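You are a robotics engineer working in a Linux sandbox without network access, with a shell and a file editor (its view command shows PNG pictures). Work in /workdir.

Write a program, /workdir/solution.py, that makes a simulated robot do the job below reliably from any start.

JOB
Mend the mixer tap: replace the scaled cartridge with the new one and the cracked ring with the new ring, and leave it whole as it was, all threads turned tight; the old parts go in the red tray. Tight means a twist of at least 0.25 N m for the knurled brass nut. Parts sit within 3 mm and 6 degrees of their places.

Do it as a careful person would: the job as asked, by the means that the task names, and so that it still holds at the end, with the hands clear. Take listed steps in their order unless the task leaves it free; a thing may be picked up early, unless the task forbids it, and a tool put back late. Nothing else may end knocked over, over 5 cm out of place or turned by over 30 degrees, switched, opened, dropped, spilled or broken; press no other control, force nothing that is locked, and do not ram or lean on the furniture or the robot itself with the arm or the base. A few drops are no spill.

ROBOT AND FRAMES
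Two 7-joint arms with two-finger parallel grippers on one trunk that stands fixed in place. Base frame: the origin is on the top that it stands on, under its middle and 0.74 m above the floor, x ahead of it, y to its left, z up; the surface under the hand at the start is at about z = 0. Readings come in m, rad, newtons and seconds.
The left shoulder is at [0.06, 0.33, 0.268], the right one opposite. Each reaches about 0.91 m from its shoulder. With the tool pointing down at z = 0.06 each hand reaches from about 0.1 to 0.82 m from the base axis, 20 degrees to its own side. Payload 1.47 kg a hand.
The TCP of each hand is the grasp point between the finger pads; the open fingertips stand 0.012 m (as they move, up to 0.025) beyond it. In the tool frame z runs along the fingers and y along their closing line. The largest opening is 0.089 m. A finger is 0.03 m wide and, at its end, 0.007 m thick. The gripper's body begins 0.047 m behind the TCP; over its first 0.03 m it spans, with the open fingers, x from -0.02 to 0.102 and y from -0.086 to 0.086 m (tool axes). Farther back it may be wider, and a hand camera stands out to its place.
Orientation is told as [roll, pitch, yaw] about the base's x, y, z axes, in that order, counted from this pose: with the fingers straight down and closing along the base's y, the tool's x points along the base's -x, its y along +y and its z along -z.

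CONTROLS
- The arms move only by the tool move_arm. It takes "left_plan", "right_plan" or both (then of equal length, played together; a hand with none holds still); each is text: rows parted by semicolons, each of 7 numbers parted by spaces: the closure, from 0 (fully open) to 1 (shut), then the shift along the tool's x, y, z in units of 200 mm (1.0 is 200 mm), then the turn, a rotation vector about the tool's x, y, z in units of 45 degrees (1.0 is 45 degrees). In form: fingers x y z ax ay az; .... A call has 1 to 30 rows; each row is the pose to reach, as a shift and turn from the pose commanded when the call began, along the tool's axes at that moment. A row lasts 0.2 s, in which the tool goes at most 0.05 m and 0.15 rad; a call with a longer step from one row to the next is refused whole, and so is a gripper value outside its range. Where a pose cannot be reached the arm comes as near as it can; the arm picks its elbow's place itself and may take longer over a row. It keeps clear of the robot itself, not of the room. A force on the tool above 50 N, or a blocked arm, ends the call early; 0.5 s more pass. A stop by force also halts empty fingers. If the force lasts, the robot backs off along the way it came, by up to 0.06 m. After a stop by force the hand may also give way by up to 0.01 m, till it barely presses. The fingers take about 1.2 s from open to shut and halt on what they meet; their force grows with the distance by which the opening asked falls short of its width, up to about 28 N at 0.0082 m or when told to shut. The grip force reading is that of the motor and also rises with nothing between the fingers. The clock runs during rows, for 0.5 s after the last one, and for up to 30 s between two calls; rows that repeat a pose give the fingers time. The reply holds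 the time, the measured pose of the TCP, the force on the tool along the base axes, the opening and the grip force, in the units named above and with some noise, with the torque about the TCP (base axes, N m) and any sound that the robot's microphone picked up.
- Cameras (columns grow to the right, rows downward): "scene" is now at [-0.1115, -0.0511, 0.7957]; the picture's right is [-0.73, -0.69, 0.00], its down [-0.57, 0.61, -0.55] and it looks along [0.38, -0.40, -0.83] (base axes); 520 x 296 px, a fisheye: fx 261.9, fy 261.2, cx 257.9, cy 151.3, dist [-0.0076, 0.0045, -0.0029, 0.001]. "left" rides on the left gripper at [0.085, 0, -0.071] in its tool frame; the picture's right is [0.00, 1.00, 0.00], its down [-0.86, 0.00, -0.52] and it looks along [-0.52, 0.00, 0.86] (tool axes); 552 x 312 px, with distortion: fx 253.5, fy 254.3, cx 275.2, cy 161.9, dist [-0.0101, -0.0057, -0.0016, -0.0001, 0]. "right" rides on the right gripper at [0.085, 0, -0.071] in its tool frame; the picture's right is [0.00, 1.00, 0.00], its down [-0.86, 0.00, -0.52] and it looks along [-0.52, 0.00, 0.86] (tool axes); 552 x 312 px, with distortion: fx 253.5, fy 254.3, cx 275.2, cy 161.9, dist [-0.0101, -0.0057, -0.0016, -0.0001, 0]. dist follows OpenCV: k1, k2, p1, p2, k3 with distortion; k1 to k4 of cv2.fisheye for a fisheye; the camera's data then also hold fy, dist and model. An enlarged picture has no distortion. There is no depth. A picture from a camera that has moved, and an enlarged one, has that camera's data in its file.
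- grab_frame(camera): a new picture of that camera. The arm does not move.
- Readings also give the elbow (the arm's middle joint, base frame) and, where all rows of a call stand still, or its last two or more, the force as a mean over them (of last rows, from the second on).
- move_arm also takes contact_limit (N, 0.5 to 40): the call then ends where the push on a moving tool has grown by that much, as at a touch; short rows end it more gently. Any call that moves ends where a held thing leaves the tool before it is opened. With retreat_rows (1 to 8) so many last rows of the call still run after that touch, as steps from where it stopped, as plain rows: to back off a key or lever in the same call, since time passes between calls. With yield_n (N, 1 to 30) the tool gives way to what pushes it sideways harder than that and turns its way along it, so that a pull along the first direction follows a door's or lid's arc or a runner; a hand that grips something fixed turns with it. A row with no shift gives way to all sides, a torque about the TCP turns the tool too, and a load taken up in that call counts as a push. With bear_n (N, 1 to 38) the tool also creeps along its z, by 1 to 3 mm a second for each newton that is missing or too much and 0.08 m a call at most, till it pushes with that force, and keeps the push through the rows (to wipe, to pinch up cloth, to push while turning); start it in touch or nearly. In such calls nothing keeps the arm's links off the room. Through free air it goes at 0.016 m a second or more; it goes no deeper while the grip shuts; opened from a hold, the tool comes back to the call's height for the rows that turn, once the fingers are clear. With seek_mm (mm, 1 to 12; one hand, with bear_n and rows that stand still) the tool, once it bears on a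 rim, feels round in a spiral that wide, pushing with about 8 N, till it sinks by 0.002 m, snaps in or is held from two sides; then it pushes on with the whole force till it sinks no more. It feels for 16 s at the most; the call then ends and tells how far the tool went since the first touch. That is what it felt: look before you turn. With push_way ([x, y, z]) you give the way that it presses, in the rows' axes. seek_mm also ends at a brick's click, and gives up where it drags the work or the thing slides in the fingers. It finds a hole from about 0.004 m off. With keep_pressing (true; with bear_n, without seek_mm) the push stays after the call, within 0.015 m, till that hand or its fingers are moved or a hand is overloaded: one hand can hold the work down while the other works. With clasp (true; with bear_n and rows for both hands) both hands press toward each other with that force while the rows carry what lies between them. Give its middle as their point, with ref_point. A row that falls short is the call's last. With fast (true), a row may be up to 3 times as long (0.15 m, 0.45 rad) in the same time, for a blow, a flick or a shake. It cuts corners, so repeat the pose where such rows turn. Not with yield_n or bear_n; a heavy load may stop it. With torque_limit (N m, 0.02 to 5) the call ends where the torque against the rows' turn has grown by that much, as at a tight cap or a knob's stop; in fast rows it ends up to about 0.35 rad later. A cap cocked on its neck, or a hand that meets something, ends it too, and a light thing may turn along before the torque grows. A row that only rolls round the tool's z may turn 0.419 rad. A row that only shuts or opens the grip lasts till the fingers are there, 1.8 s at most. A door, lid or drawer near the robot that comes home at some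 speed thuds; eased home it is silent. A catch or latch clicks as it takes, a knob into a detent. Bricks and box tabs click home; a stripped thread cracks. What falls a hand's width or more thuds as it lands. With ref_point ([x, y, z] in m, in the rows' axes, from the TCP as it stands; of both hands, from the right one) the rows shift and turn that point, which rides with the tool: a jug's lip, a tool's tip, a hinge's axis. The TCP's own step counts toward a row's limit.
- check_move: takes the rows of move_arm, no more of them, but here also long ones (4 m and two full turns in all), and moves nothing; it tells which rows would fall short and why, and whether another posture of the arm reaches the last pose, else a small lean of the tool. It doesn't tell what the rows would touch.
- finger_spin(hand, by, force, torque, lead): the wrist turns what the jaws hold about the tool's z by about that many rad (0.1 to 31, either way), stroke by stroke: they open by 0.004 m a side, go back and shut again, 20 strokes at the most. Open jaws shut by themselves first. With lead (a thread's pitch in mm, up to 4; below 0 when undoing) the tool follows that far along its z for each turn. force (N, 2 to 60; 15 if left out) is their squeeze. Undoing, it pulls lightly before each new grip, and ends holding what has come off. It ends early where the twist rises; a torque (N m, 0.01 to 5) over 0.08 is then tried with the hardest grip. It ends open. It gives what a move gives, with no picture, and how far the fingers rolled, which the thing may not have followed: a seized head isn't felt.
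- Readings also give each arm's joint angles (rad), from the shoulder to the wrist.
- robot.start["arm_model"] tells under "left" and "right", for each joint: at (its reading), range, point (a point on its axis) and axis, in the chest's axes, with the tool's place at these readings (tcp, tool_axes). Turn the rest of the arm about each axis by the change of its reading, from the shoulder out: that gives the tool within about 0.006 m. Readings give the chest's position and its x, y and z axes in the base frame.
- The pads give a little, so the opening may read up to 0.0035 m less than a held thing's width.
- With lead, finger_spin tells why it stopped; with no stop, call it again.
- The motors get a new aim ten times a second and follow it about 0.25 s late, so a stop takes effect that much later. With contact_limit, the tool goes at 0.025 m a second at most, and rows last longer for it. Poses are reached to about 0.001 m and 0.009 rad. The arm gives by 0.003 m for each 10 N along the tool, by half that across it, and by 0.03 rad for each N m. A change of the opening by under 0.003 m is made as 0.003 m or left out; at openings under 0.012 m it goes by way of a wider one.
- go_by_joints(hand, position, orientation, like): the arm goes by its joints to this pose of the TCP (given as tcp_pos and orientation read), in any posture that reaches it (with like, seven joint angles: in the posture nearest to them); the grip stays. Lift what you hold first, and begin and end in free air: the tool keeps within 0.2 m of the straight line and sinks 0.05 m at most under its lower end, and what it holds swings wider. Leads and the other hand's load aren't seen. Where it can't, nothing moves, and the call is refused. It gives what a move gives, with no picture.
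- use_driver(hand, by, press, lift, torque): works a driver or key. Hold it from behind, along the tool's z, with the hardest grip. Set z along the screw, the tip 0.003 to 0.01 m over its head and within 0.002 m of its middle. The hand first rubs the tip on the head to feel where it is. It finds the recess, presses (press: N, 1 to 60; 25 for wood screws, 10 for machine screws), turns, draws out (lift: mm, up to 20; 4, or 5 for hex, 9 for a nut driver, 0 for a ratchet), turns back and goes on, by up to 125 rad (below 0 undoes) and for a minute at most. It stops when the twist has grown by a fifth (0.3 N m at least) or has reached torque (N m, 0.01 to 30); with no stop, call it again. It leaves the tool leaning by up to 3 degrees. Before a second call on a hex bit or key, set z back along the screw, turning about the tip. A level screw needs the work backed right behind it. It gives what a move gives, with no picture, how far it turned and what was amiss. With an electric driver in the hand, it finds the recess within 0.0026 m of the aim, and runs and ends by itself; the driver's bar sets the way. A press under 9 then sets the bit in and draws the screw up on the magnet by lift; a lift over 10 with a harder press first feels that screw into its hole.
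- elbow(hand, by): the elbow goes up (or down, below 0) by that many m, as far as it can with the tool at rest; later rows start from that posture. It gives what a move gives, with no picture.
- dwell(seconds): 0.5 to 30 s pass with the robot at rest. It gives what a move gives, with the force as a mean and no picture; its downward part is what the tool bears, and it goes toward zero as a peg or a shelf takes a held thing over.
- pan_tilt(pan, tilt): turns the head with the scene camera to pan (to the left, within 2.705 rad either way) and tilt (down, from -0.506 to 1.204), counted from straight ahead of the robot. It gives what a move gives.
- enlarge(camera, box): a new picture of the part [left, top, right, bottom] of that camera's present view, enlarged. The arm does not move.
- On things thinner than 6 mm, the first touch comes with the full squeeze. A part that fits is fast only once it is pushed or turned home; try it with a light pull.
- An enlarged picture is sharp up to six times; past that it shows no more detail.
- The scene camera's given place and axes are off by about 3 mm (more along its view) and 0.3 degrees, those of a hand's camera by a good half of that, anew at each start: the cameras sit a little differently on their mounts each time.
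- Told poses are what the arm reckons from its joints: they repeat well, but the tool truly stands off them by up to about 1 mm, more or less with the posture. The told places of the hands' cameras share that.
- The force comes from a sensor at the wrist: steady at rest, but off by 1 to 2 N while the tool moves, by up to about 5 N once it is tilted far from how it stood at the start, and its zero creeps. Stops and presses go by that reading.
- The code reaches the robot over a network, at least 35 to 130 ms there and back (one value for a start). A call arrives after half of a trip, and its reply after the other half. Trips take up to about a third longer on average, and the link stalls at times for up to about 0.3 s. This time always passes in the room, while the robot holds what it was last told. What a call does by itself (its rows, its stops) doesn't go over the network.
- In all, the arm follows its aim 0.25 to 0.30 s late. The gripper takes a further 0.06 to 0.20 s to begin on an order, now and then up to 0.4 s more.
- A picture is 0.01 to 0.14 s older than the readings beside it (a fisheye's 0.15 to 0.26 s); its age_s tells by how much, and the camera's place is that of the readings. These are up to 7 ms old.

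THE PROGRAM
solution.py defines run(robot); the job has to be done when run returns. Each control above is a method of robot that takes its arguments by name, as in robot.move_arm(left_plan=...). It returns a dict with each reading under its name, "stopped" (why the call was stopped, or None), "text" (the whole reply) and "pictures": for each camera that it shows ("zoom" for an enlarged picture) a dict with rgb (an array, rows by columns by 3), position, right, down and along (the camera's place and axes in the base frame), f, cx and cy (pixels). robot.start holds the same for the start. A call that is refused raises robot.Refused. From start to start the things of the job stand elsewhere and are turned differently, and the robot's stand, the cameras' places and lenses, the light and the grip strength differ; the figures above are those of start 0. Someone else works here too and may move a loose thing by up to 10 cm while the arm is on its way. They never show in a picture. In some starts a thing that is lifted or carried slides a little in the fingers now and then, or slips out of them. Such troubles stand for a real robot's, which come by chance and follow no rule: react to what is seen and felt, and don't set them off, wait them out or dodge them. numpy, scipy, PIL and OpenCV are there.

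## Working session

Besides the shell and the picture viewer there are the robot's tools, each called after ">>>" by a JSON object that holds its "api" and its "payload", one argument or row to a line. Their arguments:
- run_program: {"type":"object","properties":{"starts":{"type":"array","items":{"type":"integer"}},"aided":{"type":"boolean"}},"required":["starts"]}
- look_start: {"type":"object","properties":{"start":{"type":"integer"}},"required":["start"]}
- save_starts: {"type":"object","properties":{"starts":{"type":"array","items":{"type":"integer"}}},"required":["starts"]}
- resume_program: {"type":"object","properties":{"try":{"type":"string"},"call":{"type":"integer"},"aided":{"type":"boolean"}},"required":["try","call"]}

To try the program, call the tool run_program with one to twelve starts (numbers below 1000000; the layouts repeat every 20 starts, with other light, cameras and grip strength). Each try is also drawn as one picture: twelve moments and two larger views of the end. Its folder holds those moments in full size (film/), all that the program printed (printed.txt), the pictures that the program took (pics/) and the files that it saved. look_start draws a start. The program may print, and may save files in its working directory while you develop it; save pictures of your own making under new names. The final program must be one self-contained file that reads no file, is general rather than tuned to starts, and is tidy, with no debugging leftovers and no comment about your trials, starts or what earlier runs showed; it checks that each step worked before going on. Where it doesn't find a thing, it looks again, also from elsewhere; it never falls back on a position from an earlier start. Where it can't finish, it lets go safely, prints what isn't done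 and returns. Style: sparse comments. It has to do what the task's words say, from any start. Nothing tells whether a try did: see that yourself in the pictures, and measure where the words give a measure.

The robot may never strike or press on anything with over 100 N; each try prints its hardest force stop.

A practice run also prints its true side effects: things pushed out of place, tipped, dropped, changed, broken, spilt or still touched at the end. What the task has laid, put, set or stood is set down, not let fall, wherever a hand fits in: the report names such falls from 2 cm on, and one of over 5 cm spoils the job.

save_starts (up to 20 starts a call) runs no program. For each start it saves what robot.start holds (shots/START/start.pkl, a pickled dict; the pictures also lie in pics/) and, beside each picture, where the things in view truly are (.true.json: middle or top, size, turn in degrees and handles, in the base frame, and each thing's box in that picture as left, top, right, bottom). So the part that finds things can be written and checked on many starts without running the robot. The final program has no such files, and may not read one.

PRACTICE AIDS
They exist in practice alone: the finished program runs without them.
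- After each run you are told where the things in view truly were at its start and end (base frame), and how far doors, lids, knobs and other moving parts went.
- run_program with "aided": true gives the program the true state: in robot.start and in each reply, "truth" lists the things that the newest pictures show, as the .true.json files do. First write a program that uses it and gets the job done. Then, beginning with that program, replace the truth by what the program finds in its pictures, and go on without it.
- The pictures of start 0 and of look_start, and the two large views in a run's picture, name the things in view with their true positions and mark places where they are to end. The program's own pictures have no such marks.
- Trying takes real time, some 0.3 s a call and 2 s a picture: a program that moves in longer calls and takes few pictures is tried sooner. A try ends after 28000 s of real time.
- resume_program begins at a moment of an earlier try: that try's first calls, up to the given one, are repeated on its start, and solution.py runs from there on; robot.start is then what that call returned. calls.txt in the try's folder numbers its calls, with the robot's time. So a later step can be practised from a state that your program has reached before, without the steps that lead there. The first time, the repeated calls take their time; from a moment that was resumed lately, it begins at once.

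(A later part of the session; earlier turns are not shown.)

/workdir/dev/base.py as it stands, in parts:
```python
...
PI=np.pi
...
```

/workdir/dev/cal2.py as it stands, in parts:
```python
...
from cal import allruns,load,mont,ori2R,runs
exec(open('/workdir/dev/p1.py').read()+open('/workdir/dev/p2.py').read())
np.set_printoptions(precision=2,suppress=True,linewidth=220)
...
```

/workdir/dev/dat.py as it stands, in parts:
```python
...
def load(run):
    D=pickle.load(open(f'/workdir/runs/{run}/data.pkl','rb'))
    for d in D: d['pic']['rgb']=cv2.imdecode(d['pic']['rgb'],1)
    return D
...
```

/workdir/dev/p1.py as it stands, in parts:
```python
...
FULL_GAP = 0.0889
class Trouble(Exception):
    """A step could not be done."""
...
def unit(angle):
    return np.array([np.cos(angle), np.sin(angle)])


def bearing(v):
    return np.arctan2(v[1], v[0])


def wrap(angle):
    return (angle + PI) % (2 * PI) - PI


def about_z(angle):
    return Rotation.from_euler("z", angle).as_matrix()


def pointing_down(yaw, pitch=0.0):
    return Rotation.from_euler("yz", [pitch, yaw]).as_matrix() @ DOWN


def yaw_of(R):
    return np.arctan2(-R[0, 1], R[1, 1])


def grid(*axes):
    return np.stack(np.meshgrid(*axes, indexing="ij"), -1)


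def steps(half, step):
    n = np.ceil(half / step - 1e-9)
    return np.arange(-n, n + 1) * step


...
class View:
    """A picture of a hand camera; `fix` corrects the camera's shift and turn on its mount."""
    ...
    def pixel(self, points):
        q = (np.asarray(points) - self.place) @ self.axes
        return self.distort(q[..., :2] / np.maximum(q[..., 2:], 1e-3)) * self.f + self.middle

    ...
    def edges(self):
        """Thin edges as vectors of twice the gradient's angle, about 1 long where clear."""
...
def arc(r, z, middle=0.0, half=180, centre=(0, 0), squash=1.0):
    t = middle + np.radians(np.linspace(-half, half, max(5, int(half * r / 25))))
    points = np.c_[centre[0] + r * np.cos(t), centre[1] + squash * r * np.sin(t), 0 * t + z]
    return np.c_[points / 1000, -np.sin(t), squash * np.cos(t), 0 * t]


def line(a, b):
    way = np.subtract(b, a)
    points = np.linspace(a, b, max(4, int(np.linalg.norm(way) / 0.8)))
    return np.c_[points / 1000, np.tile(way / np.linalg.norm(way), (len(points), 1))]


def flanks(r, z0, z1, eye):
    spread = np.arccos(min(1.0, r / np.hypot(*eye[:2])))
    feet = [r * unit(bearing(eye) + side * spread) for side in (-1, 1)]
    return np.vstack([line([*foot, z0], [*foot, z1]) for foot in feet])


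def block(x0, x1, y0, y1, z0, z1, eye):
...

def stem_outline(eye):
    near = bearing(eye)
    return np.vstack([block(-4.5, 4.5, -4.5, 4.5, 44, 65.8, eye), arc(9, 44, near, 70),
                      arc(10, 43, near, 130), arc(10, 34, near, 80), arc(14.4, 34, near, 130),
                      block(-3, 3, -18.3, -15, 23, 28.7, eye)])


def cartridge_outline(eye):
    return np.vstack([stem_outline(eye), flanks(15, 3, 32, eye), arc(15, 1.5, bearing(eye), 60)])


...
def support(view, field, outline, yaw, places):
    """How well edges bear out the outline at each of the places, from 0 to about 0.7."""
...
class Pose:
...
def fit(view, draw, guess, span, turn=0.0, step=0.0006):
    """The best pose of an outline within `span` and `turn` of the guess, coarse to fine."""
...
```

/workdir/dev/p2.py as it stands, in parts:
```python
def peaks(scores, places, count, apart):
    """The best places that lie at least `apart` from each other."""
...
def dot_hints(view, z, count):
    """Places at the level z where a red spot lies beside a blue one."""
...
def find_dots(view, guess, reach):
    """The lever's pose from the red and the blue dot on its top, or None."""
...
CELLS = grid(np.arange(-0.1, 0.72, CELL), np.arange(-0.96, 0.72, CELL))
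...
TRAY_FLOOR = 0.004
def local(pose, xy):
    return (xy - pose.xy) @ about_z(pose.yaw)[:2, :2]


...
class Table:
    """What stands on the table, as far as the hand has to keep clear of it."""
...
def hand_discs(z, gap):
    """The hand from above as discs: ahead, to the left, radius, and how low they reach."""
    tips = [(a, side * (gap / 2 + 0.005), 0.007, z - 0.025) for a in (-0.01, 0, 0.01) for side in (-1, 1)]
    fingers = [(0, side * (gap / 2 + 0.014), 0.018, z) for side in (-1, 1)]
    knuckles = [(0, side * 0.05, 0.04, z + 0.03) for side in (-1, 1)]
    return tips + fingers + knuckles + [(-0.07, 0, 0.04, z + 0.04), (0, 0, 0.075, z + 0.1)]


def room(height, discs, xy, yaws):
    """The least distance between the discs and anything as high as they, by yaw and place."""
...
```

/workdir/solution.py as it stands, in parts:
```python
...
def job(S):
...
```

```bash
cd /workdir; cat > dev/p3.py <<'E'


# ---------------------------------------------------------------- the arms

CRUISE = 0.235


class Arm:
    def __init__(self, robot, hand):
        self.robot, self.hand = robot, hand
        self.side = 1 if hand == "left" else -1
        self.shoulder = np.array([0.06, 0.33 * self.side])
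        self.closure = 0.0
        self.fix, self.calibrated = np.zeros(6), False
        self.take_over(robot.start)
        self.lens = robot.start["pictures"][hand]
        camera = View(self.lens)
        self.mount = self.R.T @ (camera.place - self.place), self.R.T @ camera.axes

    def take_over(self, reply):
        self.reply = reply
        self.place, self.R = self.tcp, self.axes

    def reading(self, name):
        return np.array(self.reply[f"{self.hand}_{name}"], float)

    @property
    def tcp(self):
        return self.reading("tcp_pos")

    @property
    def axes(self):
        return Rotation.from_euler("xyz", self.reading("orientation")).as_matrix() @ DOWN

    @property
    def yaw(self):
        return yaw_of(self.R)

    @property
    def gap(self):
        return float(self.reading("finger_gap"))

    @property
    def push(self):
        return self.reading("contact_force")[2]

    def distance(self, xy):
        return np.linalg.norm(xy - self.shoulder, axis=-1)

    def azimuth(self, place):
        return bearing((np.asarray(place)[..., :2] - self.shoulder).T)

    def ease(self, xy, yaw):
        """How far the wrist stays from its end stop, where the camera faces the shoulder."""
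        return np.abs(wrap(yaw - self.azimuth(xy)))

    def turn_to(self, place, yaw):
        """The turn that reaches the yaw without passing the wrist's end stop."""
        wound = PI + self.side * self.reading("joint angles")[6]
        wound += wrap(self.yaw - self.azimuth(self.place) - wound)
        swing = self.azimuth(place) - self.azimuth(self.place)
        return (yaw - self.azimuth(place)) % (2 * PI) - wound + swing

    def go(self, place=None, yaw=None, pitch=None, gap=None, step=0.045, rest=1, **options):
        """Moves in a straight line; returns whether the move was stopped."""
        place = self.place if place is None else np.array(place, float)
        turn, lean = 0.0, np.zeros(3)
        if yaw is not None:
            turn = self.turn_to(place, yaw)
            lean = Rotation.from_matrix(self.R.T @ about_z(-turn) @ pointing_down(yaw, pitch or 0)).as_rotvec()
        if gap is not None:
            self.closure = float(np.clip(1 - gap / FULL_GAP, 0, 1))
        count = int(max(1, np.ceil(np.linalg.norm(place - self.place) / step),
                        np.ceil((abs(turn) + np.linalg.norm(lean)) / 0.14)))
        poses = [(self.place + t * (place - self.place),
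                  about_z(t * turn) @ self.R @ Rotation.from_rotvec(t * lean).as_matrix())
                 for t in np.r_[np.arange(1, count + 1) / count, np.ones(rest)]]
        size = 30 if abs(turn) < 2.8 else 20
        return any(self.play(poses[k:k + size], options) for k in range(0, len(poses), size))

    def play(self, poses, options):
        rows = [[self.closure, *(self.R.T @ (place - self.place) / 0.2),
                 *(Rotation.from_matrix(self.R.T @ R).as_rotvec() / (PI / 4))] for place, R in poses]
        plan = ";".join(" ".join(f"{value:.5f}" for value in row) for row in rows)
        self.reply = self.robot.move_arm(**{self.hand + "_plan": plan}, **options)
        self.place, self.R = poses[-1]
        short = "out of reach" in self.reply["text"]
        if short or self.reply["stopped"] or "bear_n" in options or "yield_n" in options:
            self.take_over(self.reply)
        elif np.linalg.norm(self.reading("contact_force")) < 2:
            slack = Rotation.from_matrix(self.R.T @ self.axes).as_rotvec()
            self.place = self.place + 0.4 * (self.tcp - self.place)
            self.R = self.R @ Rotation.from_rotvec(0.4 * slack).as_matrix()
        if short:
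            raise Trouble(f"the {self.hand} hand cannot reach {np.round(poses[-1][0], 2)}")
        return bool(self.reply["stopped"])

    def go_to_height(self, z, **options):
        return self.go([*self.place[:2], z], **options)

    def aim(self, place, yaw):
        """Goes to the pose and takes out what the arm falls short of it."""
        self.go(place, yaw)
        for _ in range(2):
            if np.linalg.norm((self.tcp - place)[:2]) > 0.0003:
                self.take_over(self.reply)
                self.go(place, yaw)

    def spin(self, **options):
        self.take_over(self.robot.finger_spin(hand=self.hand, **options))
        return self.reply["stopped"] or ""

    def heard(self, sound):
        return any(line.startswith("heard") and sound in line for line in self.reply["text"].split("\n"))

    def frame(self):
        return View(self.robot.grab_frame(camera=self.hand)["pictures"][self.hand], self.fix)

    def close_up(self, foot, radius, height):
        """An enlarged picture of an upright cylinder of space, or None if that is out of view."""
        right, down, along = (self.axes @ self.mount[1]).T
        whole = View(dict(self.lens, position=self.tcp + self.axes @ self.mount[0],
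                          right=right, down=down, along=along), self.fix)
        rim = radius * unit(np.arange(12) * PI / 6).T
        pixels = whole.pixel([foot + [*xy, z] for xy in rim for z in (0, height)])
        size = self.lens["rgb"].shape[1::-1]
        low, high = np.clip(pixels.min(0), 0, size), np.clip(pixels.max(0), 0, size)
        if (high - low).min() < 8:
            return None
        half = np.maximum((high - low) / 2, 46)
        middle = np.clip((low + high) / 2, half, size - half)
        box = [int(v) for v in (*(middle - half), *(middle + half))]
        return View(self.robot.enlarge(camera=self.hand, box=box)["pictures"]["zoom"], self.fix)
E
cat > dev/p4.py <<'E'


# ---------------------------------------------------------------- the job

@dataclass(eq=False)
class Part:
    name: str
    outline: Callable
    radius: float
    height: float
    width: float            # where the fingers take it
    hold: float             # the TCP's height over its foot in the grip
    seat: float             # its foot's height in the tap
    entry: float            # its foot's height where it first meets the tap
    sides: int = 0          # how many ways the fingers can take it; 0 if round
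    pose: Pose = None       # where it stands, when neither held nor in the tap
    handle: tuple = ()

    @property
    def footprint(self):
        return [(0, self.radius), *self.handle]

    @property
    def opening(self):
        return self.width + (0.016 if self.height < 0.01 else 0.022)


def cartridge(name):
    return Part(name, cartridge_outline, 0.019, 0.066, 0.009, 0.071, 0.078, 0.107, sides=4)


def ring(name):
    return Part(name, ring_outline, 0.017, 0.008, 0.034, 0.026, 0.112, 0.122)


ALL_YAWS = np.arange(24) * PI / 12
COLLAR = 0.107
CLEAR = 0.17


class Job:
    def __init__(self, robot):
        self.robot = robot
        self.arms = Arm(robot, "left"), Arm(robot, "right")
        self.lever = Part("lever", lever_outline, 0.019, 0.028, 0.038, 0.028, 0.133, 0.144, sides=2,
                          handle=((0.035, 0.012), (0.055, 0.012), (0.078, 0.012)))
        self.cover = Part("cover", cover_outline, 0.027, 0.036, 0.054, 0.032, 0.095, 0.124)
        self.nut = Part("nut", nut_outline, 0.023, 0.026, 0.046, 0.028, 0.098, 0.120)
        self.old_ring, self.new_ring = ring("cracked ring"), ring("new ring")
        self.old_cartridge, self.new_cartridge = cartridge("scaled cartridge"), cartridge("new cartridge")
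        self.stack = [self.old_cartridge, self.old_ring, self.nut, self.cover, self.lever]
        self.parts = self.stack + [self.new_cartridge, self.new_ring]
        self.arm = self.table = self.held = self.grip = None

    @property
    def tap(self):
        return self.table.tap

    # ---- getting about

    def survey(self):
        views, lever = [], None
        for x, y in ((0.40, 0.17), (0.52, 0.05), (0.3, 0.4)):
            for arm in self.arms:
                out = y + (0.3 if arm.side < 0 else 0.08 * (x > 0.5))
                arm.go([x, arm.side * out, 0.43], arm.azimuth([x, arm.side * out]) * 0, pitch=0.545)
        return views

    def heights(self, but=None):
        return self.table.heights([part for part in self.parts if part.pose and part is not but])

    def best_yaw(self, xy, z, gap, yaws=ALL_YAWS, but=None):
        yaws = np.asarray(yaws)
        return yaws[self.merit(xy, z, gap, yaws, but).argmax()]

    def merit(self, xy, z, gap, yaws, but=None):
        height = self.heights(but)
        if np.linalg.norm(xy - self.tap.xy) > 0.02:
            height[np.linalg.norm(CELLS - self.tap.xy, axis=-1) < 0.029] = 0.165
        clear = room(height, hand_discs(z, gap), xy[None], yaws)[:, 0]
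        ease = self.arm.ease(xy, yaws)
        turn = np.abs([self.arm.turn_to(xy, yaw) for yaw in yaws])
        return np.minimum(clear, 0.025) + 0.004 * np.minimum(ease, 1.2) - (ease < 0.35) - 0.0003 * turn

    def travel(self, xy, z, yaw, gap=None):
        """Goes over the things on the table and in front of the leaflet."""
        arm = self.arm

        def within_reach(point):
            return arm.shoulder + (point - arm.shoulder) * min(1, 0.65 / arm.distance(point))

        def in_front(point):
            leaflet = self.table.leaflet
            behind = local(leaflet, point)[0] - 0.02 if leaflet else 0
            return point - behind * unit(leaflet.yaw) if behind > 0 else point

        start, end = within_reach(arm.place[:2]), within_reach(xy)
        if np.linalg.norm(xy - arm.place[:2]) > 0.035:
            arm.go_to_height(max(arm.place[2], CLEAR), rest=0)
            route = [start, in_front(start), in_front(end), end]
            a, b = route[1:3]
            t = np.clip((arm.shoulder - a) @ (b - a) / ((b - a) @ (b - a) + 1e-9), 0, 1)
            nearest = a + t * (b - a)
            if 0 < t < 1 and arm.distance(nearest) < 0.2:
                route.insert(2, arm.shoulder + 0.21 * unit(arm.azimuth(nearest)))
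            for k, point in enumerate(route):
                goal = np.r_[point, CRUISE]
                if np.linalg.norm(goal - arm.place) > 0.005:
                    last = k > 0 and np.allclose(point, end)
                    arm.go(goal, yaw if last else arm.yaw + arm.azimuth(goal) - arm.azimuth(arm.place) if k else None, rest=0)
            if z < CLEAR and not np.allclose(xy, end):
                arm.go([*xy, CLEAR], yaw, rest=0)
        elif abs(wrap(yaw - arm.yaw)) > 0.2 and arm.place[2] < z:
            arm.go_to_height(z, rest=0)
        arm.go([*xy, z], yaw, gap=gap, rest=2)

    def withdraw(self, arm):
        arm.go_to_height(max(arm.place[2], CLEAR), rest=0)
        inward = arm.shoulder + min(0.6, arm.distance(arm.place[:2])) * unit(arm.azimuth(arm.place))
        arm.go([*inward, max(arm.place[2], 0.33)], rest=0)
        home = np.array([0.3, 0.52 * arm.side, 0.42])
        arm.go(home, arm.azimuth(home) + 0.8)

    def use_arm_for(self, *places):
        """Keeps the arm at work if it reaches the places with ease, else takes the nearer."""
        def stretch(arm):
            return max(arm.distance(xy) for xy in places)

        arm = self.arm if self.arm and stretch(self.arm) < 0.63 else min(self.arms, key=stretch)
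        if arm is not self.arm:
            self.withdraw(next(other for other in self.arms if other is not arm))
            self.arm = arm
        if not arm.calibrated:
            self.calibrate()

    # ---- seeing

    def measure(self, part, guess, reach, turn=0.1):
        """The part's pose from a close-up, if it stands within `reach` of the guess."""
        view = self.arm.close_up(guess.place, part.radius + reach + 0.003, part.height)
        return view and self.measure_in(view, part, guess, reach, turn)

    def measure_in(self, view, part, guess, reach, turn=0.1):
        if part is self.lever:
            return find_dots(view, guess, reach + 0.01)
        outline = part.outline
        if part.sides and part in self.stack:
            outline = stem_outline
        if part.sides and turn > 0.3:
            guess = fit(view, barrel_outline, guess, (reach, reach, 0))
            guess = fit(view, outline, guess, (0, 0, 0), turn)
            reach, turn = 0.002, 0.1
        pose = fit(view, outline, guess, (reach, reach, 0), turn if part.sides else 0)
        return pose if pose.score > 0.17 else None

    def measure_tap(self, reach, view=None):
        """The pose of the tap's topmost part, or of its collar."""
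        if self.stack:
            top = self.stack[-1]
            guess = Pose(np.r_[self.tap.xy, top.seat], self.tap.yaw)
            return self.measure_in(view, top, guess, reach) if view else self.measure(top, guess, reach)
        guess = Pose(np.r_[self.tap.xy, COLLAR], self.tap.yaw)
        view = view or self.arm.close_up(guess.place, 0.022 + reach, 0)
        pose = fit(view, collar_outline, guess, (reach, reach, 0), 0.15)
        return pose if pose.score > 0.15 else None

    def sight_tap(self, yaw):
        """Hovers by the tap, so that nothing held hides it, and finds its axis anew."""
        top = self.stack[-1].seat + self.stack[-1].height if self.stack else COLLAR
        z = max(top, 0.144 if self.stack else 0) + (self.held.hold + 0.024 if self.held else 0.04)
        for turn, reach in ((0, 0.007), (0, 0.02), (1.2, 0.02)):
            yaw += turn * np.sign(wrap(yaw - self.arm.azimuth(self.tap.xy)))
            self.travel(self.tap.xy + (0.03 if self.held else 0) * unit(yaw), z, yaw)
            pose = self.measure_tap(reach)
            if pose:
                keyed = not self.stack or self.stack[-1].sides
                self.table.tap = Pose(np.r_[pose.xy, 0], pose.yaw if keyed else self.tap.yaw)
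                return
        raise Trouble("the tap is not as it should be")

    def calibrate(self):
        """Finds the camera's true mounting from views of the tap all round."""
        arm, sights = self.arm, []
        top = self.stack[-1].seat + self.stack[-1].height if self.stack else COLLAR
        turns = [0.6, 1.9, 3.2, 4.5, 5.7]
        if abs(arm.turn_to(self.tap.xy, arm.azimuth(self.tap.xy) + turns[0])) > PI:
            turns.reverse()
        for turn, z in zip(turns, (0.235, 0.2, 0.235, 0.2, 0.2)):
            self.travel(self.tap.xy, z, arm.azimuth(self.tap.xy) + turn, FULL_GAP)
            view = arm.close_up(np.r_[self.tap.xy, top - 0.03], 0.042, 0.03)
            pose = self.measure_tap(0.012, view)
            if pose:
                level = top - 0.004 * (self.lever in self.stack)
                sights.append((view.picture, view.pixel([*pose.xy, level]), level, pose.yaw))
        if len(sights) < 3:
            raise Trouble("the tap cannot be seen well enough")

        def misfit(x):
            misses = [View(picture, x[:6]).point(pixel, z) - x[6:] for picture, pixel, z, _ in sights]
            return np.r_[np.ravel(misses) / 0.0002, x[:3] / 0.002, x[3:6] / 0.003]

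        x = least_squares(misfit, np.r_[arm.fix, self.tap.xy], x_scale=0.001).x
        arm.fix, arm.calibrated = x[:6], True
        self.misfit = misfit(x)[:-6] * .2
        yaw = self.tap.yaw + np.median([wrap(sight[3] - self.tap.yaw) for sight in sights])
        self.table.tap = Pose(np.r_[x[6:], 0], yaw)
E
```

```text
(no output)
```

```bash
cd /workdir; python - <<'E'
import pickle
d=pickle.load(open('shots/0/start.pkl','rb'))
m=d['arm_model']['left'];print(type(m), [j['range'] for j in m['joints']] if 'joints' in m else m)
for s in range(20):
    d=pickle.load(open(f'shots/{s}/start.pkl','rb'));print(s,d['left_tcp_pos'],d['left_orientation'][2],d['right_tcp_pos'],d['right_orientation'][2],d['left_joint angles'][6],d['right_joint angles'][6])
E
grep -h "spin" runs/012_start4/printed.txt | cut -c1-400; grep -rh "heard" runs/*/printed.txt | head -3 | cut -c1-300
```

```text
<class 'dict'> {'at': [0.61366, 0.02042, 0.18937, 1.53449, -0.00384, 1.58616, -2.33804], 'range': [[-3.05433, 3.05433], [-2.02458, 2.05949], [-3.05433, 3.05433], [-0.05236, 3.15905], [-3.05433, 3.05433], [-1.65806, 3.10669], [-3.05433, 3.05433]], 'point': [[0.06, 0.33, 0.0], [0.06, 0.33, 0.0], [0.0649, 0.3265, 0.293], [0.1014, 0.2888, 0.2919], [0.3386, 0.0436, 0.3749], [0.3386, 0.0436, 0.3749], [0.3915, -0.0112, 0.278]], 'axis': [[0.0, 0.0, -1.0], [0.5758, 0.8176, 0.0], [-0.0167, 0.0118, -0.9998], [0.7193, 0.6946, -0.0039], [-0.6946, 0.7192, -0.0161], [0.7193, 0.6947, 0.0], [-0.0006, 0.0006, 1.0]], 'slides': [False, False, False, False, False, False, False], 'tcp': [0.3915, -0.0113, 0.1282], 'tool_axes': [[-1.0, -0.0007, -0.0005], [-0.0007, 1.0, -0.0006], [0.0006, -0.0006, -1.0]]}
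0 [0.3913, -0.0113, 0.3962] 0.0 [0.3377, -0.5024, 0.4275] 0.0 -2.339 2.409
1 [0.3865, 0.2544, 0.3248] 0.004 [0.3624, -0.1486, 0.3921] 0.0 -2.337 -2.459
2 [0.3395, 0.1967, 0.378] 0.002 [0.3541, -0.1658, 0.3523] 0.002 -2.402 -2.45
3 [0.4625, -0.0016, 0.3526] 0.0 [0.3974, -0.5008, 0.3866] 0.002 -2.435 2.491
4 [0.3917, -0.0198, 0.3635] 0.0 [0.3841, -0.5373, 0.3228] 0.0 -2.328 2.457
5 [0.365, 0.1419, 0.415] 0.0 [0.3498, -0.176, 0.4225] 0.0 -2.41 -2.417
6 [0.386, -0.0679, 0.3631] 0.002 [0.3946, -0.419, 0.3992] 0.0 -2.251 2.58
7 [0.3884, -0.0539, 0.3313] 0.004 [0.3737, -0.52, 0.3671] 0.0 -2.267 2.45
8 [0.367, 0.1365, 0.4122] 0.0 [0.3772, -0.1071, 0.4007] -0.002 -2.428 -2.48
9 [0.36, 0.1537, 0.4148] -0.002 [0.3466, -0.1823, 0.3936] 0.0 -2.416 -2.41
10 [0.3892, -0.0419, 0.3259] 0.002 [0.3669, -0.554, 0.3265] 0.003 -2.286 2.449
11 [0.3904, -0.0262, 0.3872] 0.004 [0.3636, -0.3796, 0.3207] 0.0 -2.314 2.655
12 [0.2973, 0.2548, 0.4261] 0.0 [0.3857, -0.0678, 0.3543] 0.0 -2.375 -2.468
13 [0.3721, 0.122, 0.3965] 0.002 [0.3558, -0.1632, 0.3589] 0.002 -2.527 -2.403
14 [0.4626, -0.0181, 0.355] 0.0 [0.3529, -0.5158, 0.3449] 0.0 -2.405 2.414
15 [0.372, 0.1228, 0.3714] 0.002 [0.3919, -0.2463, 0.3234] 0.0 -2.471 -2.428
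16 [0.4626, -0.0076, 0.3581] 0.0 [0.3453, -0.4311, 0.3408] 0.002 -2.416 2.567
17 [0.3756, 0.2702, 0.3212] 0.0 [0.3711, -0.1244, 0.414] 0.002 -2.34 -2.454
18 [0.3884, 0.0498, 0.3002] 0.002 [0.3377, -0.1987, 0.3743] 0.0 -2.442 -2.402
19 [0.3767, 0.1064, 0.3784] 0.0 [0.3507, -0.1732, 0.3251] 0.002 -2.513 -2.41
spin t 147.9 r [0.2557, -0.1378, 0.1317] [0.01, 0.004, 0.508] F [-0.2, 0.3, -0.2] M [-0.02, -0.04, 0.0] gap 0.0676 0.2 ['fingers rolled: -17.977', 'strokes: 6']
spin t 166.4 r [0.2554, -0.1383, 0.1377] [0.012, -0.002, 1.204] F [-0.1, 0.2, -1.0] M [-0.03, -0.03, -0.01] gap 0.0452 27.3 ['fingers rolled: -3.84', 'strokes: 2', 'stopped: it has come off its thread and is still held']
     ["left joints allow a turn about the tool's z of: [3.84, -4.363]", 'heard: pop']
     ['heard: pop']
     ['heard: thud']
```

```bash
cd /workdir; python - <<'E'
s=open('dev/p3.py').read()
i=s.index('    def turn_to');j=s.index('    def play')
s=s[:i]+'''    def winding(self, place, yaw):
        """How far the wrist has to turn for the pose, without passing its end stop."""
        wound = PI + self.side * self.reading("joint angles")[6]
        wound += wrap(self.yaw - self.azimuth(self.place) - wound)
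        return (yaw - self.azimuth(place)) % (2 * PI) - wound

    def go(self, *places, yaw=None, pitch=0.0, gap=None, step=0.045, rest=1, **options):
        """Moves in straight lines through the places; returns whether the move was stopped."""
        corners = np.array([self.place, *places], float)
        marks = np.cumsum(np.r_[0, np.linalg.norm(np.diff(corners, axis=0), axis=1) + 1e-6])
        share = np.linspace(0, 1, 300)
        path = np.array([np.interp(share * marks[-1], marks, axis) for axis in corners.T]).T
        turn, lean = 0 * share, np.zeros(3)
        if yaw is not None:
            turn = share * self.winding(path[-1], yaw) + np.unwrap(self.azimuth(path)) - self.azimuth(path[0])
            rest_of_turn = self.R.T @ about_z(-turn[-1]) @ pointing_down(yaw, pitch)
            lean = Rotation.from_matrix(rest_of_turn).as_rotvec()
        if gap is not None:
            self.closure = float(np.clip(1 - gap / FULL_GAP, 0, 1))
        angle = np.abs(np.diff(turn)) + np.linalg.norm(lean) * share[1]
        rows = np.cumsum(np.r_[0, np.maximum(marks[-1] * share[1] / step, angle / 0.135) + 1e-9])
        ends = np.r_[np.linspace(0, rows[-1], int(np.ceil(rows[-1])) + 1)[1:], np.full(rest, rows[-1])]
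        poses = [(np.array([np.interp(end, rows, axis) for axis in path.T]),
                  about_z(np.interp(end, rows, turn)) @ self.R
                  @ Rotation.from_rotvec(np.interp(end, rows, share) * lean).as_matrix()) for end in ends]
        size = 30 if np.abs(turn).max() < 2.4 else 20
        return any(self.play(poses[k:k + size], options) for k in range(0, len(poses), size))

'''+s[j:]
s=s.replace("self.go(place, yaw)","self.go(place, yaw=yaw)")
open('dev/p3.py','w').write(s)

s=open('dev/p1.py').read()
s=s.replace('''def stem_outline(eye):
    near = bearing(eye)
    return np.vstack([block(-4.5, 4.5, -4.5, 4.5, 44, 65.8, eye), arc(9, 44, near, 70),
                      arc(10, 43, near, 130), arc(10, 34, near, 80), arc(14.4, 34, near, 130),
                      block(-3, 3, -18.3, -15, 23, 28.7, eye)])


def cartridge_outline(eye):
    return np.vstack([stem_outline(eye), flanks(15, 3, 32, eye), arc(15, 1.5, bearing(eye), 60)])
''','''def neck_outline(eye):
    near = bearing(eye)
    return np.vstack([arc(9, 44, near, 70), arc(10, 43, near, 130), arc(10, 34, near, 80),
                      arc(14.4, 34, near, 130)])


def barrel_outline(eye):
    return np.vstack([neck_outline(eye), flanks(15, 3, 32, eye), arc(15, 1.5, bearing(eye), 60)])


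def keys_outline(eye):
    lug = block(-3, 3, -18.3, -15, 23, 28.7, eye)
    return np.vstack([block(-4.5, 4.5, -4.5, 4.5, 44, 65.8, eye), lug, lug])


def stem_outline(eye):
    return np.vstack([neck_outline(eye), keys_outline(eye)])


def cartridge_outline(eye):
    return np.vstack([barrel_outline(eye), keys_outline(eye)])
''')
open('dev/p1.py','w').write(s)

s=open('dev/p4.py').read()
i=s.index('    def survey');j=s.index('    def heights')
s=s[:i]+'''    def survey(self):
        """Looks straight down from both hands till the tap and the red tray are found."""
        views, lever = [], None
        for arm in self.arms:
            arm.go_to_height(0.43, rest=0)
        for k, (x, left, right) in enumerate(LOOKOUTS):
            for arm, y in zip(self.arms, (left, right)):
                arm.go([x, y, 0.43], yaw=PI, pitch=0.545)
                views.append(arm.frame())
                lever = lever or self.spot_lever(arm, views[-1], self.lever.seat)
            if k:
                self.table = Table(views)
                if lever and self.table.red_tray:
                    self.table.tap = Pose(np.r_[lever.xy, 0], lever.yaw)
                    return
        raise Trouble("the tap or the red tray is not in sight")

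    def spot_lever(self, arm, view, z):
        for strength, xy in dot_hints(view, z + 0.024, 3):
            guess = Pose(np.r_[xy, z])
            near = strength > 0.1 and arm.close_up(guess.place, 0.03, 0.03)
            pose = near and find_dots(near, guess, 0.03)
            if pose:
                return pose
        return None

'''+s[j:]
s=s.replace("COLLAR = 0.107\n","LOOKOUTS = ((0.42, 0.22, -0.36), (0.24, 0.14, -0.22), (0.33, 0.4, -0.55), (0.35, 0.1, -0.2))\nCOLLAR = 0.107\nHOVER = 0.115\n")
s=s.replace("self.arm.turn_to(xy, yaw)","self.arm.winding(xy, yaw)").replace("arm.turn_to(","arm.winding(")
i=s.index('        start, end = within');j=s.index('    def withdraw')
s=s[:i]+'''        if np.linalg.norm(xy - arm.place[:2]) > 0.035 or abs(arm.winding(xy, yaw)) > 0.3:
            start, end = within_reach(arm.place[:2]), within_reach(xy)
            a, b = in_front(start), in_front(end)
            t = np.clip((arm.shoulder - a) @ (b - a) / ((b - a) @ (b - a) + 1e-9), 0, 1)
            nearest = a + t * (b - a)
            if 0 < t < 1 and arm.distance(nearest) < 0.21:
                nearest = arm.shoulder + 0.21 * unit(arm.azimuth(nearest))
            if arm.place[2] < CRUISE - 0.002:
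                arm.go([*arm.place[:2], max(arm.place[2], CLEAR)], [*start, CRUISE], rest=0)
            level = max(CRUISE, arm.place[2])
            arm.go([*a, level], [*nearest, level], [*b, level], [*end, level], yaw=yaw, gap=gap, rest=0)
            arm.go([*end, CRUISE], [*xy, max(z, CLEAR)], [*xy, z], yaw=yaw, rest=2)
        else:
            level = max(z, arm.place[2])
            arm.go([*arm.place[:2], level], [*xy, level], [*xy, z], yaw=yaw, gap=gap, rest=2)

'''+s[j:]
i=s.index('    def withdraw');j=s.index('    def use_arm_for')
s=s[:i]+'''    def withdraw(self, arm):
        xy, z = arm.place[:2], arm.place[2]
        inward = arm.shoulder + min(0.6, arm.distance(xy)) * unit(arm.azimuth(xy))
        if z < 0.33:
            arm.go([*xy, max(z, CLEAR)], [*inward, 0.33], rest=0)
        arm.go([0.3, 0.52 * arm.side, 0.42], yaw=PI)

'''+s[j:]
s+='''
    def locate(self, part):
        """Finds a loose part: where it was last seen, else round about there."""
        arm, known = self.arm, part.pose
        yaw = self.grasp_yaw(part, known)
        self.travel(known.xy, HOVER, yaw, part.opening)
        pose = known.score and self.measure(part, known, 0.008, 0.15)
        if not pose:
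            pose = self.search(part, known.xy)
        return pose

    def search(self, part, xy):
        arm = self.arm
        for turn in (PI, PI / 2, -PI / 2, 0.6):
            yaw = arm.azimuth(xy) + turn
            self.travel(xy + 0.02 * unit(yaw), CRUISE, yaw, FULL_GAP)
            view = arm.frame()
            if part is self.lever:
                pose = self.spot_lever(arm, view, 0)
                if pose:
                    return pose
                continue
            places = xy + grid(steps(0.16, 0.0015), steps(0.16, 0.0015)).reshape(-1, 2)
            places = np.c_[places, np.full(len(places), 0.002)]
            draw = barrel_outline if part.sides else part.outline
            field = cv2.GaussianBlur(view.edges(), (0, 0), 0.8)
            scores = support(view, field, draw(1000 * (view.place - [*xy, 0])), 0, places)
            for _, place in peaks(scores, places, 4, 0.02):
                pose = self.measure(part, Pose(np.r_[place[:2], self.table.floor(place[:2])]), 0.006, PI)
                if pose:
                    return pose
        raise Trouble(f"the {part.name} is not to be found")

    # ---- handling

    def grasp_yaw(self, part, pose):
        z = pose.place[2] + part.hold
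        if not part.sides:
            return self.best_yaw(pose.xy, z, part.opening, but=part)
        turns = np.arange(part.sides) * 2 * PI / part.sides
        merit = self.merit(pose.xy, z, part.opening, pose.yaw + turns, part)
        if part not in self.stack:
            merit += self.merit(self.tap.xy, part.seat + part.hold, part.opening, self.tap.yaw + turns, part)
        if part is self.new_cartridge:
            merit[1::2] += 0.01
        return pose.yaw + turns[merit.argmax()]

    def take(self, part, pose, yaw):
        """Lowers the open fingers round the part and shuts them if it is still there."""
        arm = self.arm
        self.travel(pose.xy, pose.place[2] + part.height + 0.035, yaw, part.opening)
        arm.aim([*pose.xy, arm.place[2]], yaw)
        if arm.go_to_height(pose.place[2] + part.hold, step=0.005, contact_limit=6):
            return False
        pose = self.measure(part, pose, 0.003, 0.05)
        if not pose:
            return False
        self.grip = Pose((pose.place - arm.tcp) @ about_z(yaw) * [1, 0, 1], wrap(pose.yaw - yaw))
        arm.go(gap=0, rest=0)
        if abs(arm.gap - part.width) > 0.004:
            arm.go(gap=part.opening, rest=0)
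            return False
        self.held, part.pose = part, None
        return True

    def check_grip(self):
        """Measures how the held part sits in the fingers now."""
        arm, part = self.arm, self.held
        if arm.gap < part.width - 0.005:
            raise Trouble(f"the {part.name} has slipped out of the fingers")
        turn = about_z(yaw_of(arm.axes))
        guess = Pose(arm.tcp + turn @ self.grip.place, yaw_of(arm.axes) + self.grip.yaw)
        view = arm.close_up(guess.place - [0, 0, 0.012], part.radius + 0.006, part.height + 0.018)
        swivel = 0.25 if part is self.lever else 0
        kept = fit(view, part.outline, guess, (0.002, 0.002, 0), swivel)
        slid = fit(view, part.outline, Pose(guess.place - [0, 0, 0.004], kept.yaw), (0.004, 0.004, 0.012))
        pose = kept if kept.score > 0.88 * slid.score else slid
        self.note("grip", kept, slid, guess)
        self.grip = Pose((pose.place - arm.tcp) @ turn, wrap(pose.yaw - yaw_of(arm.axes)), pose.score)

    def note(self, *a):
        pass

    def let_go(self):
        self.arm.go(gap=self.held.opening, rest=0)
        self.held = None

    def take_off(self, part):
        """Pulls the tap's topmost part off, gently enough that the tap stays standing."""
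        arm = self.arm
        for _ in range(3):
            yaw = self.grasp_yaw(part, Pose(np.r_[self.tap.xy, part.seat], self.tap.yaw))
            self.sight_tap(yaw)
            seated = Pose(np.r_[self.tap.xy, part.seat], self.tap.yaw)
            if not self.take(part, seated, self.grasp_yaw(part, seated) if part.sides else yaw):
                continue
            start = arm.tcp[2]
            for _ in range(30):
                arm.go(arm.place + [0, 0, 0.002], rest=0)
                if arm.tcp[2] > start + 0.003 and arm.push > -2.5:
                    break
            if arm.gap > part.width - 0.004:
                self.stack.remove(part)
                return
        raise Trouble(f"the {part.name} does not come off")

    def unscrew(self):
        arm, nut = self.arm, self.nut
        yaw = arm.azimuth(self.tap.xy) + 0.6
        self.sight_tap(yaw)
        self.travel(self.tap.xy, 0.16, yaw, nut.opening)
        arm.aim([*self.tap.xy, 0.16], yaw)
        arm.go_to_height(nut.seat + nut.hold, step=0.005, contact_limit=6)
        for _ in range(4):
            if "come off" in arm.spin(by=-30, lead=-2, force=25):
                arm.closure = 1.0
                self.stack.remove(nut)
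                self.held, self.grip = nut, Pose(np.array([0, 0, -nut.hold]))
                return
        raise Trouble("the nut does not come off")

    def set_down(self, xy, yaw):
        arm, part = self.arm, self.held
        floor = self.table.floor(xy)
        self.travel(xy, floor + part.hold + 0.022, yaw)
        self.check_grip()
        rests = floor - self.grip.place[2]
        arm.go_to_height(rests + 0.004, rest=0)
        arm.go_to_height(rests - 0.005, step=0.002, contact_limit=3)
        part.pose = Pose(np.r_[arm.tcp[:2] + about_z(yaw)[:2, :2] @ self.grip.xy, floor], yaw + self.grip.yaw, 1)
        self.let_go()
        arm.go_to_height(HOVER, rest=2)
        part.pose = self.measure(part, part.pose, 0.005) or part.pose

    def park(self):
        """Stands the held part on a free place near the tap."""
        arm, part = self.arm, self.held
        places = CELLS[::3, ::3].reshape(-1, 2)
        places = places[(np.abs(arm.distance(places) - 0.42) < 0.15) & (places[:, 0] > 0.1)]
        if self.table.leaflet:
            places = places[local(self.table.leaflet, places)[:, 0] < 0]
        height = np.maximum(self.heights(), 0.07 * self.table.taken)
        height[np.linalg.norm(CELLS - self.tap.xy, axis=-1) < 0.029] = 0.165
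        ahead = np.cos(self.grip.yaw)
        discs = hand_discs(part.hold, part.opening) + [(a * ahead, 0, r, 0) for a, r in part.footprint]
        yaws = ALL_YAWS[::2]
        merit = np.minimum(room(height, discs, places, yaws), 0.03)
        merit -= 0.03 * np.linalg.norm(places - self.tap.xy, axis=1)
        merit -= (arm.ease(places, yaws[:, None]) < 0.8) + 0.001 * np.abs(wrap(yaws - arm.yaw))[:, None]
        i, j = np.unravel_index(merit.argmax(), merit.shape)
        self.set_down(places[j], yaws[i])

    def discard(self, along):
        """Sets the held part down in the red tray, `along` its length from the middle, toward the arm."""
        arm, part, tray = self.arm, self.held, self.table.red_tray
        way = unit(tray.yaw) * np.sign(unit(tray.yaw) @ (arm.shoulder - tray.xy))
        xy = tray.xy + along * way
        self.set_down(xy, self.best_yaw(xy, TRAY_FLOOR + part.hold, part.opening))

    def fetch(self, part):
        for _ in range(4):
            pose = part.pose = self.locate(part)
            yaw = self.grasp_yaw(part, pose)
            if np.linalg.norm(pose.xy - self.arm.place[:2]) > 0.012 or abs(wrap(yaw - self.arm.yaw)) > 0.3:
                continue
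            if self.take(part, pose, yaw):
                return
        raise Trouble(f"the {part.name} cannot be picked up")

    def bring(self, part):
        """Fetches the part and holds it just over its way into the tap."""
        arm = self.arm
        self.fetch(part)
        if part.sides:
            yaw = self.tap.yaw - self.grip.yaw
        else:
            yaw = self.best_yaw(self.tap.xy, part.seat + part.hold, part.opening)
        self.sight_tap(yaw)
        self.travel(self.tap.xy, arm.place[2], yaw)
        self.check_grip()
        if part.sides:
            yaw = self.tap.yaw - self.grip.yaw
        self.over = self.tap.xy - about_z(yaw)[:2, :2] @ self.grip.xy, yaw

    def offer(self, part):
        self.bring(part)
        xy, yaw = self.over
        arm = self.arm
        arm.go([*xy, arm.place[2]], yaw=yaw, rest=0)
        arm.aim([*xy, max(part.entry, 0.144 if self.stack else 0) + 0.004 - self.grip.place[2]], yaw)
        return arm.go_to_height(part.seat - self.grip.place[2] - 0.001, step=0.003, contact_limit=4)

    def push_on(self, part):
        arm = self.arm
        self.offer(part)
        if part is not self.new_ring:
            arm.go(rest=14, bear_n=30)
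        self.let_go()
        self.stack.append(part)

    def screw_on(self):
        arm = self.arm
        self.offer(self.nut)
        for _ in range(4):
            if arm.spin(by=30, lead=2, force=25, torque=0.4):
                break
        self.held = None
        arm.closure = 1 - self.nut.opening / FULL_GAP
        self.stack.append(self.nut)

    def work(self):
        self.survey()
        self.use_arm_for(self.tap.xy, self.table.red_tray.xy, self.table.parts_tray.xy)
        for part in (self.new_cartridge, self.new_ring):
            part.pose = self.search(part, self.table.parts_tray.xy)
        for part in (self.lever, self.cover):
            self.take_off(part)
            self.park()
        self.unscrew()
        self.park()
        self.take_off(self.old_ring)
        self.discard(-0.005)
        self.take_off(self.old_cartridge)
        self.discard(0.042)
        self.push_on(self.new_cartridge)
        self.push_on(self.new_ring)
        self.screw_on()
        self.push_on(self.cover)
        self.push_on(self.lever)
        self.sight_tap(self.arm.yaw)
        self.withdraw(self.arm)
'''
open('dev/p4.py','w').write(s)
E
cat > dev/spy.py <<'E'


import pickle, time, traceback, sys
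class Spy:
    def __init__(s, robot):
        s._r=robot;s.start=robot.start;s.Refused=robot.Refused;s.T={};s.data=[];s.n=0;s.last=robot.start;s.job=None
        s.f=open('log.txt','w');s.note(robot.start,'start',{})
    def log(s,*a): print(*a,file=s.f,flush=True)
    def where(s):
        f=sys._getframe();o=[]
        while f:
            if isinstance(f.f_locals.get('self'),Job) and f.f_code.co_name not in('work',):
                p=f.f_locals.get('part');o.append(f.f_code.co_name+(':'+p.name.replace(' ','_') if isinstance(p,Part) and not any(':' in x for x in o) else ''))
            f=f.f_back
        return '/'.join(o[::-1])
    def note(s,r,call,kw):
        w=s.where()
        if 't' in r and call!='start':
            s.last=r
            h=kw.get('hand') or ('left' if 'left_plan' in kw else 'right')
            ex=[l[:150] for l in r['text'].split('\n') if not l.startswith(('left_','right_','t:','chest','head')) and 'joints allow' not in l]
            o={k:v for k,v in kw.items() if not k.endswith('plan') and k!='hand'}
            s.log(s.n,r['t'],w,h[0],call if call!='move_arm' else '',o or '',r[h+'_tcp_pos'],r[h+'_orientation'],'F',r[h+'_contact_force'],'M',r[h+'_moment'],'g',r[h+'_finger_gap'],round(r[h+'_finger_force']),*ex)
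        for t in r.get('truth',[]):
            n=t['name']
            if n in s.T and 'centre' in t and n!='red towel':
                if np.linalg.norm(np.array(t['centre'])-s.T[n]['centre'])>.0015 or abs(t['yaw']-s.T[n]['yaw'])>1 or t['tilt']!=s.T[n]['tilt']: s.log('      TRUTH',n,t['centre'],t['yaw'],t['tilt'],t['foot_top_z'])
                else: continue
            s.T[n]=t
        for k,p in r.get('pictures',{}).items():
            q=dict(p);q['rgb']=cv2.imencode('.png',p['rgb'])[1]
            if call!='start': s.log(s.n,'pic',len(s.data),w,k)
            s.data.append(dict(tag=w,cam=k,pic=q,n=s.n,truth={**s.T,**{t['name']:t for t in r.get('truth',[])}},fix=s.job.arm.fix if s.job and s.job.arm else np.zeros(6),hand=kw.get('camera'),read={a:b for a,b in s.last.items() if a not in('pictures','truth','text','arm_model')}))
    def __getattr__(s,name):
        def f(**kw):
            r=getattr(s._r,name)(**kw);s.n+=1;s.note(r,name,kw);return r
        return f
def fmt(p): return 'None' if not isinstance(p,Pose) else '(%.1f %.1f %.1f y%.1f s%.2f)'%(*(p.place*1e3),np.degrees(wrap(p.yaw)),p.score)
def run(robot):
    S=Spy(robot);t0=time.time();job=S.job=Job(S);g=globals()
    def logged(name):
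        f=g[name]
        def h(view,*a,**k):
            r=f(view,*a,**k)
            guess=[x for x in a if isinstance(x,Pose)][0]
            S.log('      ',name,getattr(a[0],'__name__',''),fmt(guess),'->',fmt(r))
            for d in S.data[-3:]:
                if d['pic']['position'] is view.picture['position'] and r: d.setdefault('fits',[]).append((getattr(a[0],'__name__','lever_outline'),r.place,r.yaw,r.score))
            return r
        g[name]=h
    logged('fit');logged('find_dots')
    if 'tweak' in g: tweak(job,S)
    try: job.work();print('finished')
    except Exception: print(traceback.format_exc()[-500:]);S.log(traceback.format_exc())
    finally:
        pickle.dump(S.data,open('data.pkl','wb'));print('real',int(time.time()-t0),'sim',S.last['t'],'calls',S.n)
        for a in job.arms: S.log('fix',a.hand,np.round(a.fix*1e3,1))
        S.log('misfit',np.round(getattr(job,'misfit',0),2))
E
cat dev/p1.py dev/p2.py dev/p3.py dev/p4.py dev/spy.py > solution.py; python -c "import solution"
```

```text
(no output)
```

>>> {"api": "run_program", "payload": {
  "starts": [1,4,8],
  "aided": true
}}

```text
start 1: the program ran to its end; ended at 444 s after 242 calls; force stops 0; side effects: mixer cover is still touched; picture: runs/013_start1/film.png
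truly, at the start (base frame, m): mixer tap body middle [0.219, 0.055, 0.054], turned -74.0 degrees; new cartridge middle [0.279, 0.34, 0.037], turned -82.0 degrees; new ring middle [0.291, 0.271, 0.008], turned -82.0 degrees; chrome cover middle [0.202, 0.114, 0.113], turned -74.0 degrees; chrome lever middle [0.212, 0.08, 0.147], turned -74.0 degrees; scrap tray top [0.266, -0.251, 0.004], turned -85.0 degrees; parts tray middle [0.286, 0.306, 0.006], turned -82.0 degrees; leaflet middle [0.514, 0.026, 0.133], turned -82.0 degrees; red tray middle [0.266, -0.251, 0.013], turned -85.0 degrees
truly, at the end (base frame, m): mixer tap body middle [0.157, 0.135, 0.054], turned -176.0 degrees; new cartridge middle [0.219, 0.14, 0.116], turned 85.0 degrees; new ring middle [0.218, 0.14, 0.122], turned 35.0 degrees; knurled brass nut middle [0.219, 0.14, 0.116], turned 79.0 degrees; chrome cover middle [0.203, 0.146, 0.186], turned -3.0 degrees; chrome lever middle [0.194, 0.617, 0.014], turned -61.0 degrees; scaled cartridge middle [0.262, -0.211, 0.037], turned -91.0 degrees; cracked ring middle [0.267, -0.258, 0.008], turned -76.0 degrees; scrap tray top [0.266, -0.251, 0.004], turned -85.0 degrees; parts tray middle [0.286, 0.306, 0.006], turned -82.0 degrees; leaflet middle [0.514, 0.026, 0.133], turned -82.0 degrees; red tray middle [0.266, -0.251, 0.013], turned -85.0 degrees
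e "solution.py", line 1041, in work
    self.push_on(self.cover)
    ~~~~~~~~~~~~^^^^^^^^^^^^
  File "solution.py", line 1008, in push_on
    self.offer(part)
    ~~~~~~~~~~^^^^^^
  File "solution.py", line 999, in offer
    self.bring(part)
    ~~~~~~~~~~^^^^^^
  File "solution.py", line 991, in bring
    self.sight_tap(yaw)
    ~~~~~~~~~~~~~~^^^^^
  File "solution.py", line 786, in sight_tap
    raise Trouble("the tap is not as it should be")
<run_path>.Trouble: the tap is not as it should be

real 584 sim 443.4 calls 242

start 4: the program ran to its end; ended at 381 s after 201 calls; force stops 0; side effects: mixer ring is still touched; picture: runs/013_start4/film.png
truly, at the start (base frame, m): mixer tap body middle [0.23, -0.192, 0.054], turned -116.0 degrees; new cartridge middle [0.261, 0.148, 0.037], turned -86.0 degrees; new ring middle [0.268, 0.078, 0.008], turned -86.0 degrees; chrome cover middle [0.257, -0.137, 0.113], turned -116.0 degrees; chrome lever middle [0.242, -0.168, 0.147], turned -116.0 degrees; leaflet middle [0.473, -0.22, 0.133], turned -85.0 degrees; red tray middle [0.247, -0.453, 0.013], turned -101.0 degrees; parts tray middle [0.265, 0.113, 0.006], turned -86.0 degrees
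truly, at the end (base frame, m): mixer tap body middle [0.229, -0.194, 0.054], turned -116.0 degrees; new cartridge middle [0.258, -0.146, 0.132], turned -28.0 degrees; new ring middle [0.223, -0.139, 0.172], turned -169.0 degrees; chrome cover middle [0.259, -0.684, 0.018], turned -81.0 degrees; chrome lever middle [0.374, -0.654, 0.014], turned -120.0 degrees; scaled cartridge middle [0.251, -0.413, 0.037], turned -180.0 degrees; cracked ring middle [0.242, -0.461, 0.008], turned 147.0 degrees; scrap tray top [0.247, -0.453, 0.004], turned -101.0 degrees; leaflet middle [0.473, -0.22, 0.133], turned -85.0 degrees; parts tray middle [0.265, 0.113, 0.006], turned -86.0 degrees; red tray middle [0.247, -0.453, 0.013], turned -101.0 degrees; red towel middle [0.349, 0.49, 0.023], its own corners [[0.388, 0.52, 0.006], [0.394, 0.607, 0.015], [0.361, 0.477, 0.056], [0.271, 0.373, 0.001]], 20% lying open
ution.py", line 1039, in work
    self.push_on(self.new_ring)
    ~~~~~~~~~~~~^^^^^^^^^^^^^^^
  File "solution.py", line 1008, in push_on
    self.offer(part)
    ~~~~~~~~~~^^^^^^
  File "solution.py", line 999, in offer
    self.bring(part)
    ~~~~~~~~~~^^^^^^
  File "solution.py", line 991, in bring
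    self.sight_tap(yaw)
    ~~~~~~~~~~~~~~^^^^^
  File "solution.py", line 786, in sight_tap
    raise Trouble("the tap is not as it should be")
<run_path>.Trouble: the tap is not as it should be

real 481 sim 381.0 calls 201

start 8: the program ran to its end; ended at 538 s after 296 calls; force stops 0; side effects: none; picture: runs/013_start8/film.png
truly, at the start (base frame, m): mixer tap body middle [0.386, 0.046, 0.054], turned -56.0 degrees; new cartridge middle [0.424, 0.314, 0.037], turned -72.0 degrees; new ring middle [0.447, 0.248, 0.008], turned -72.0 degrees; chrome cover middle [0.351, 0.097, 0.113], turned -56.0 degrees; chrome lever middle [0.371, 0.068, 0.147], turned -56.0 degrees; scrap tray top [0.445, -0.238, 0.004], turned -97.0 degrees; leaflet middle [0.641, -0.03, 0.133], turned -92.0 degrees; red tray middle [0.445, -0.238, 0.013], turned -97.0 degrees; parts tray middle [0.436, 0.281, 0.006], turned -72.0 degrees
truly, at the end (base frame, m): mixer tap body middle [0.382, 0.049, 0.054], turned -56.0 degrees; new cartridge middle [0.347, 0.102, 0.116], turned -149.0 degrees; new ring middle [0.348, 0.1, 0.121], turned 154.0 degrees; knurled brass nut middle [0.348, 0.101, 0.116], turned 8.0 degrees; chrome cover middle [0.348, 0.101, 0.116], turned -20.0 degrees; chrome lever middle [0.29, 0.043, 0.023], turned 79.0 degrees; scaled cartridge middle [0.45, -0.194, 0.037], turned -75.0 degrees; cracked ring middle [0.445, -0.242, 0.008], turned -72.0 degrees; scrap tray top [0.445, -0.238, 0.004], turned -97.0 degrees; parts tray middle [0.436, 0.281, 0.006], turned -72.0 degrees; leaflet middle [0.641, -0.03, 0.133], turned -92.0 degrees; red tray middle [0.445, -0.238, 0.013], turned -97.0 degrees
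Traceback (most recent call last):
  File "solution.py", line 1097, in run
    try: job.work();print('finished')
         ~~~~~~~~^^
  File "solution.py", line 1043, in work
    self.sight_tap(self.arm.yaw)
    ~~~~~~~~~~~~~~^^^^^^^^^^^^^^
  File "solution.py", line 786, in sight_tap
    raise Trouble("the tap is not as it should be")
<run_path>.Trouble: the tap is not as it should be

real 718 sim 537.8 calls 296
```

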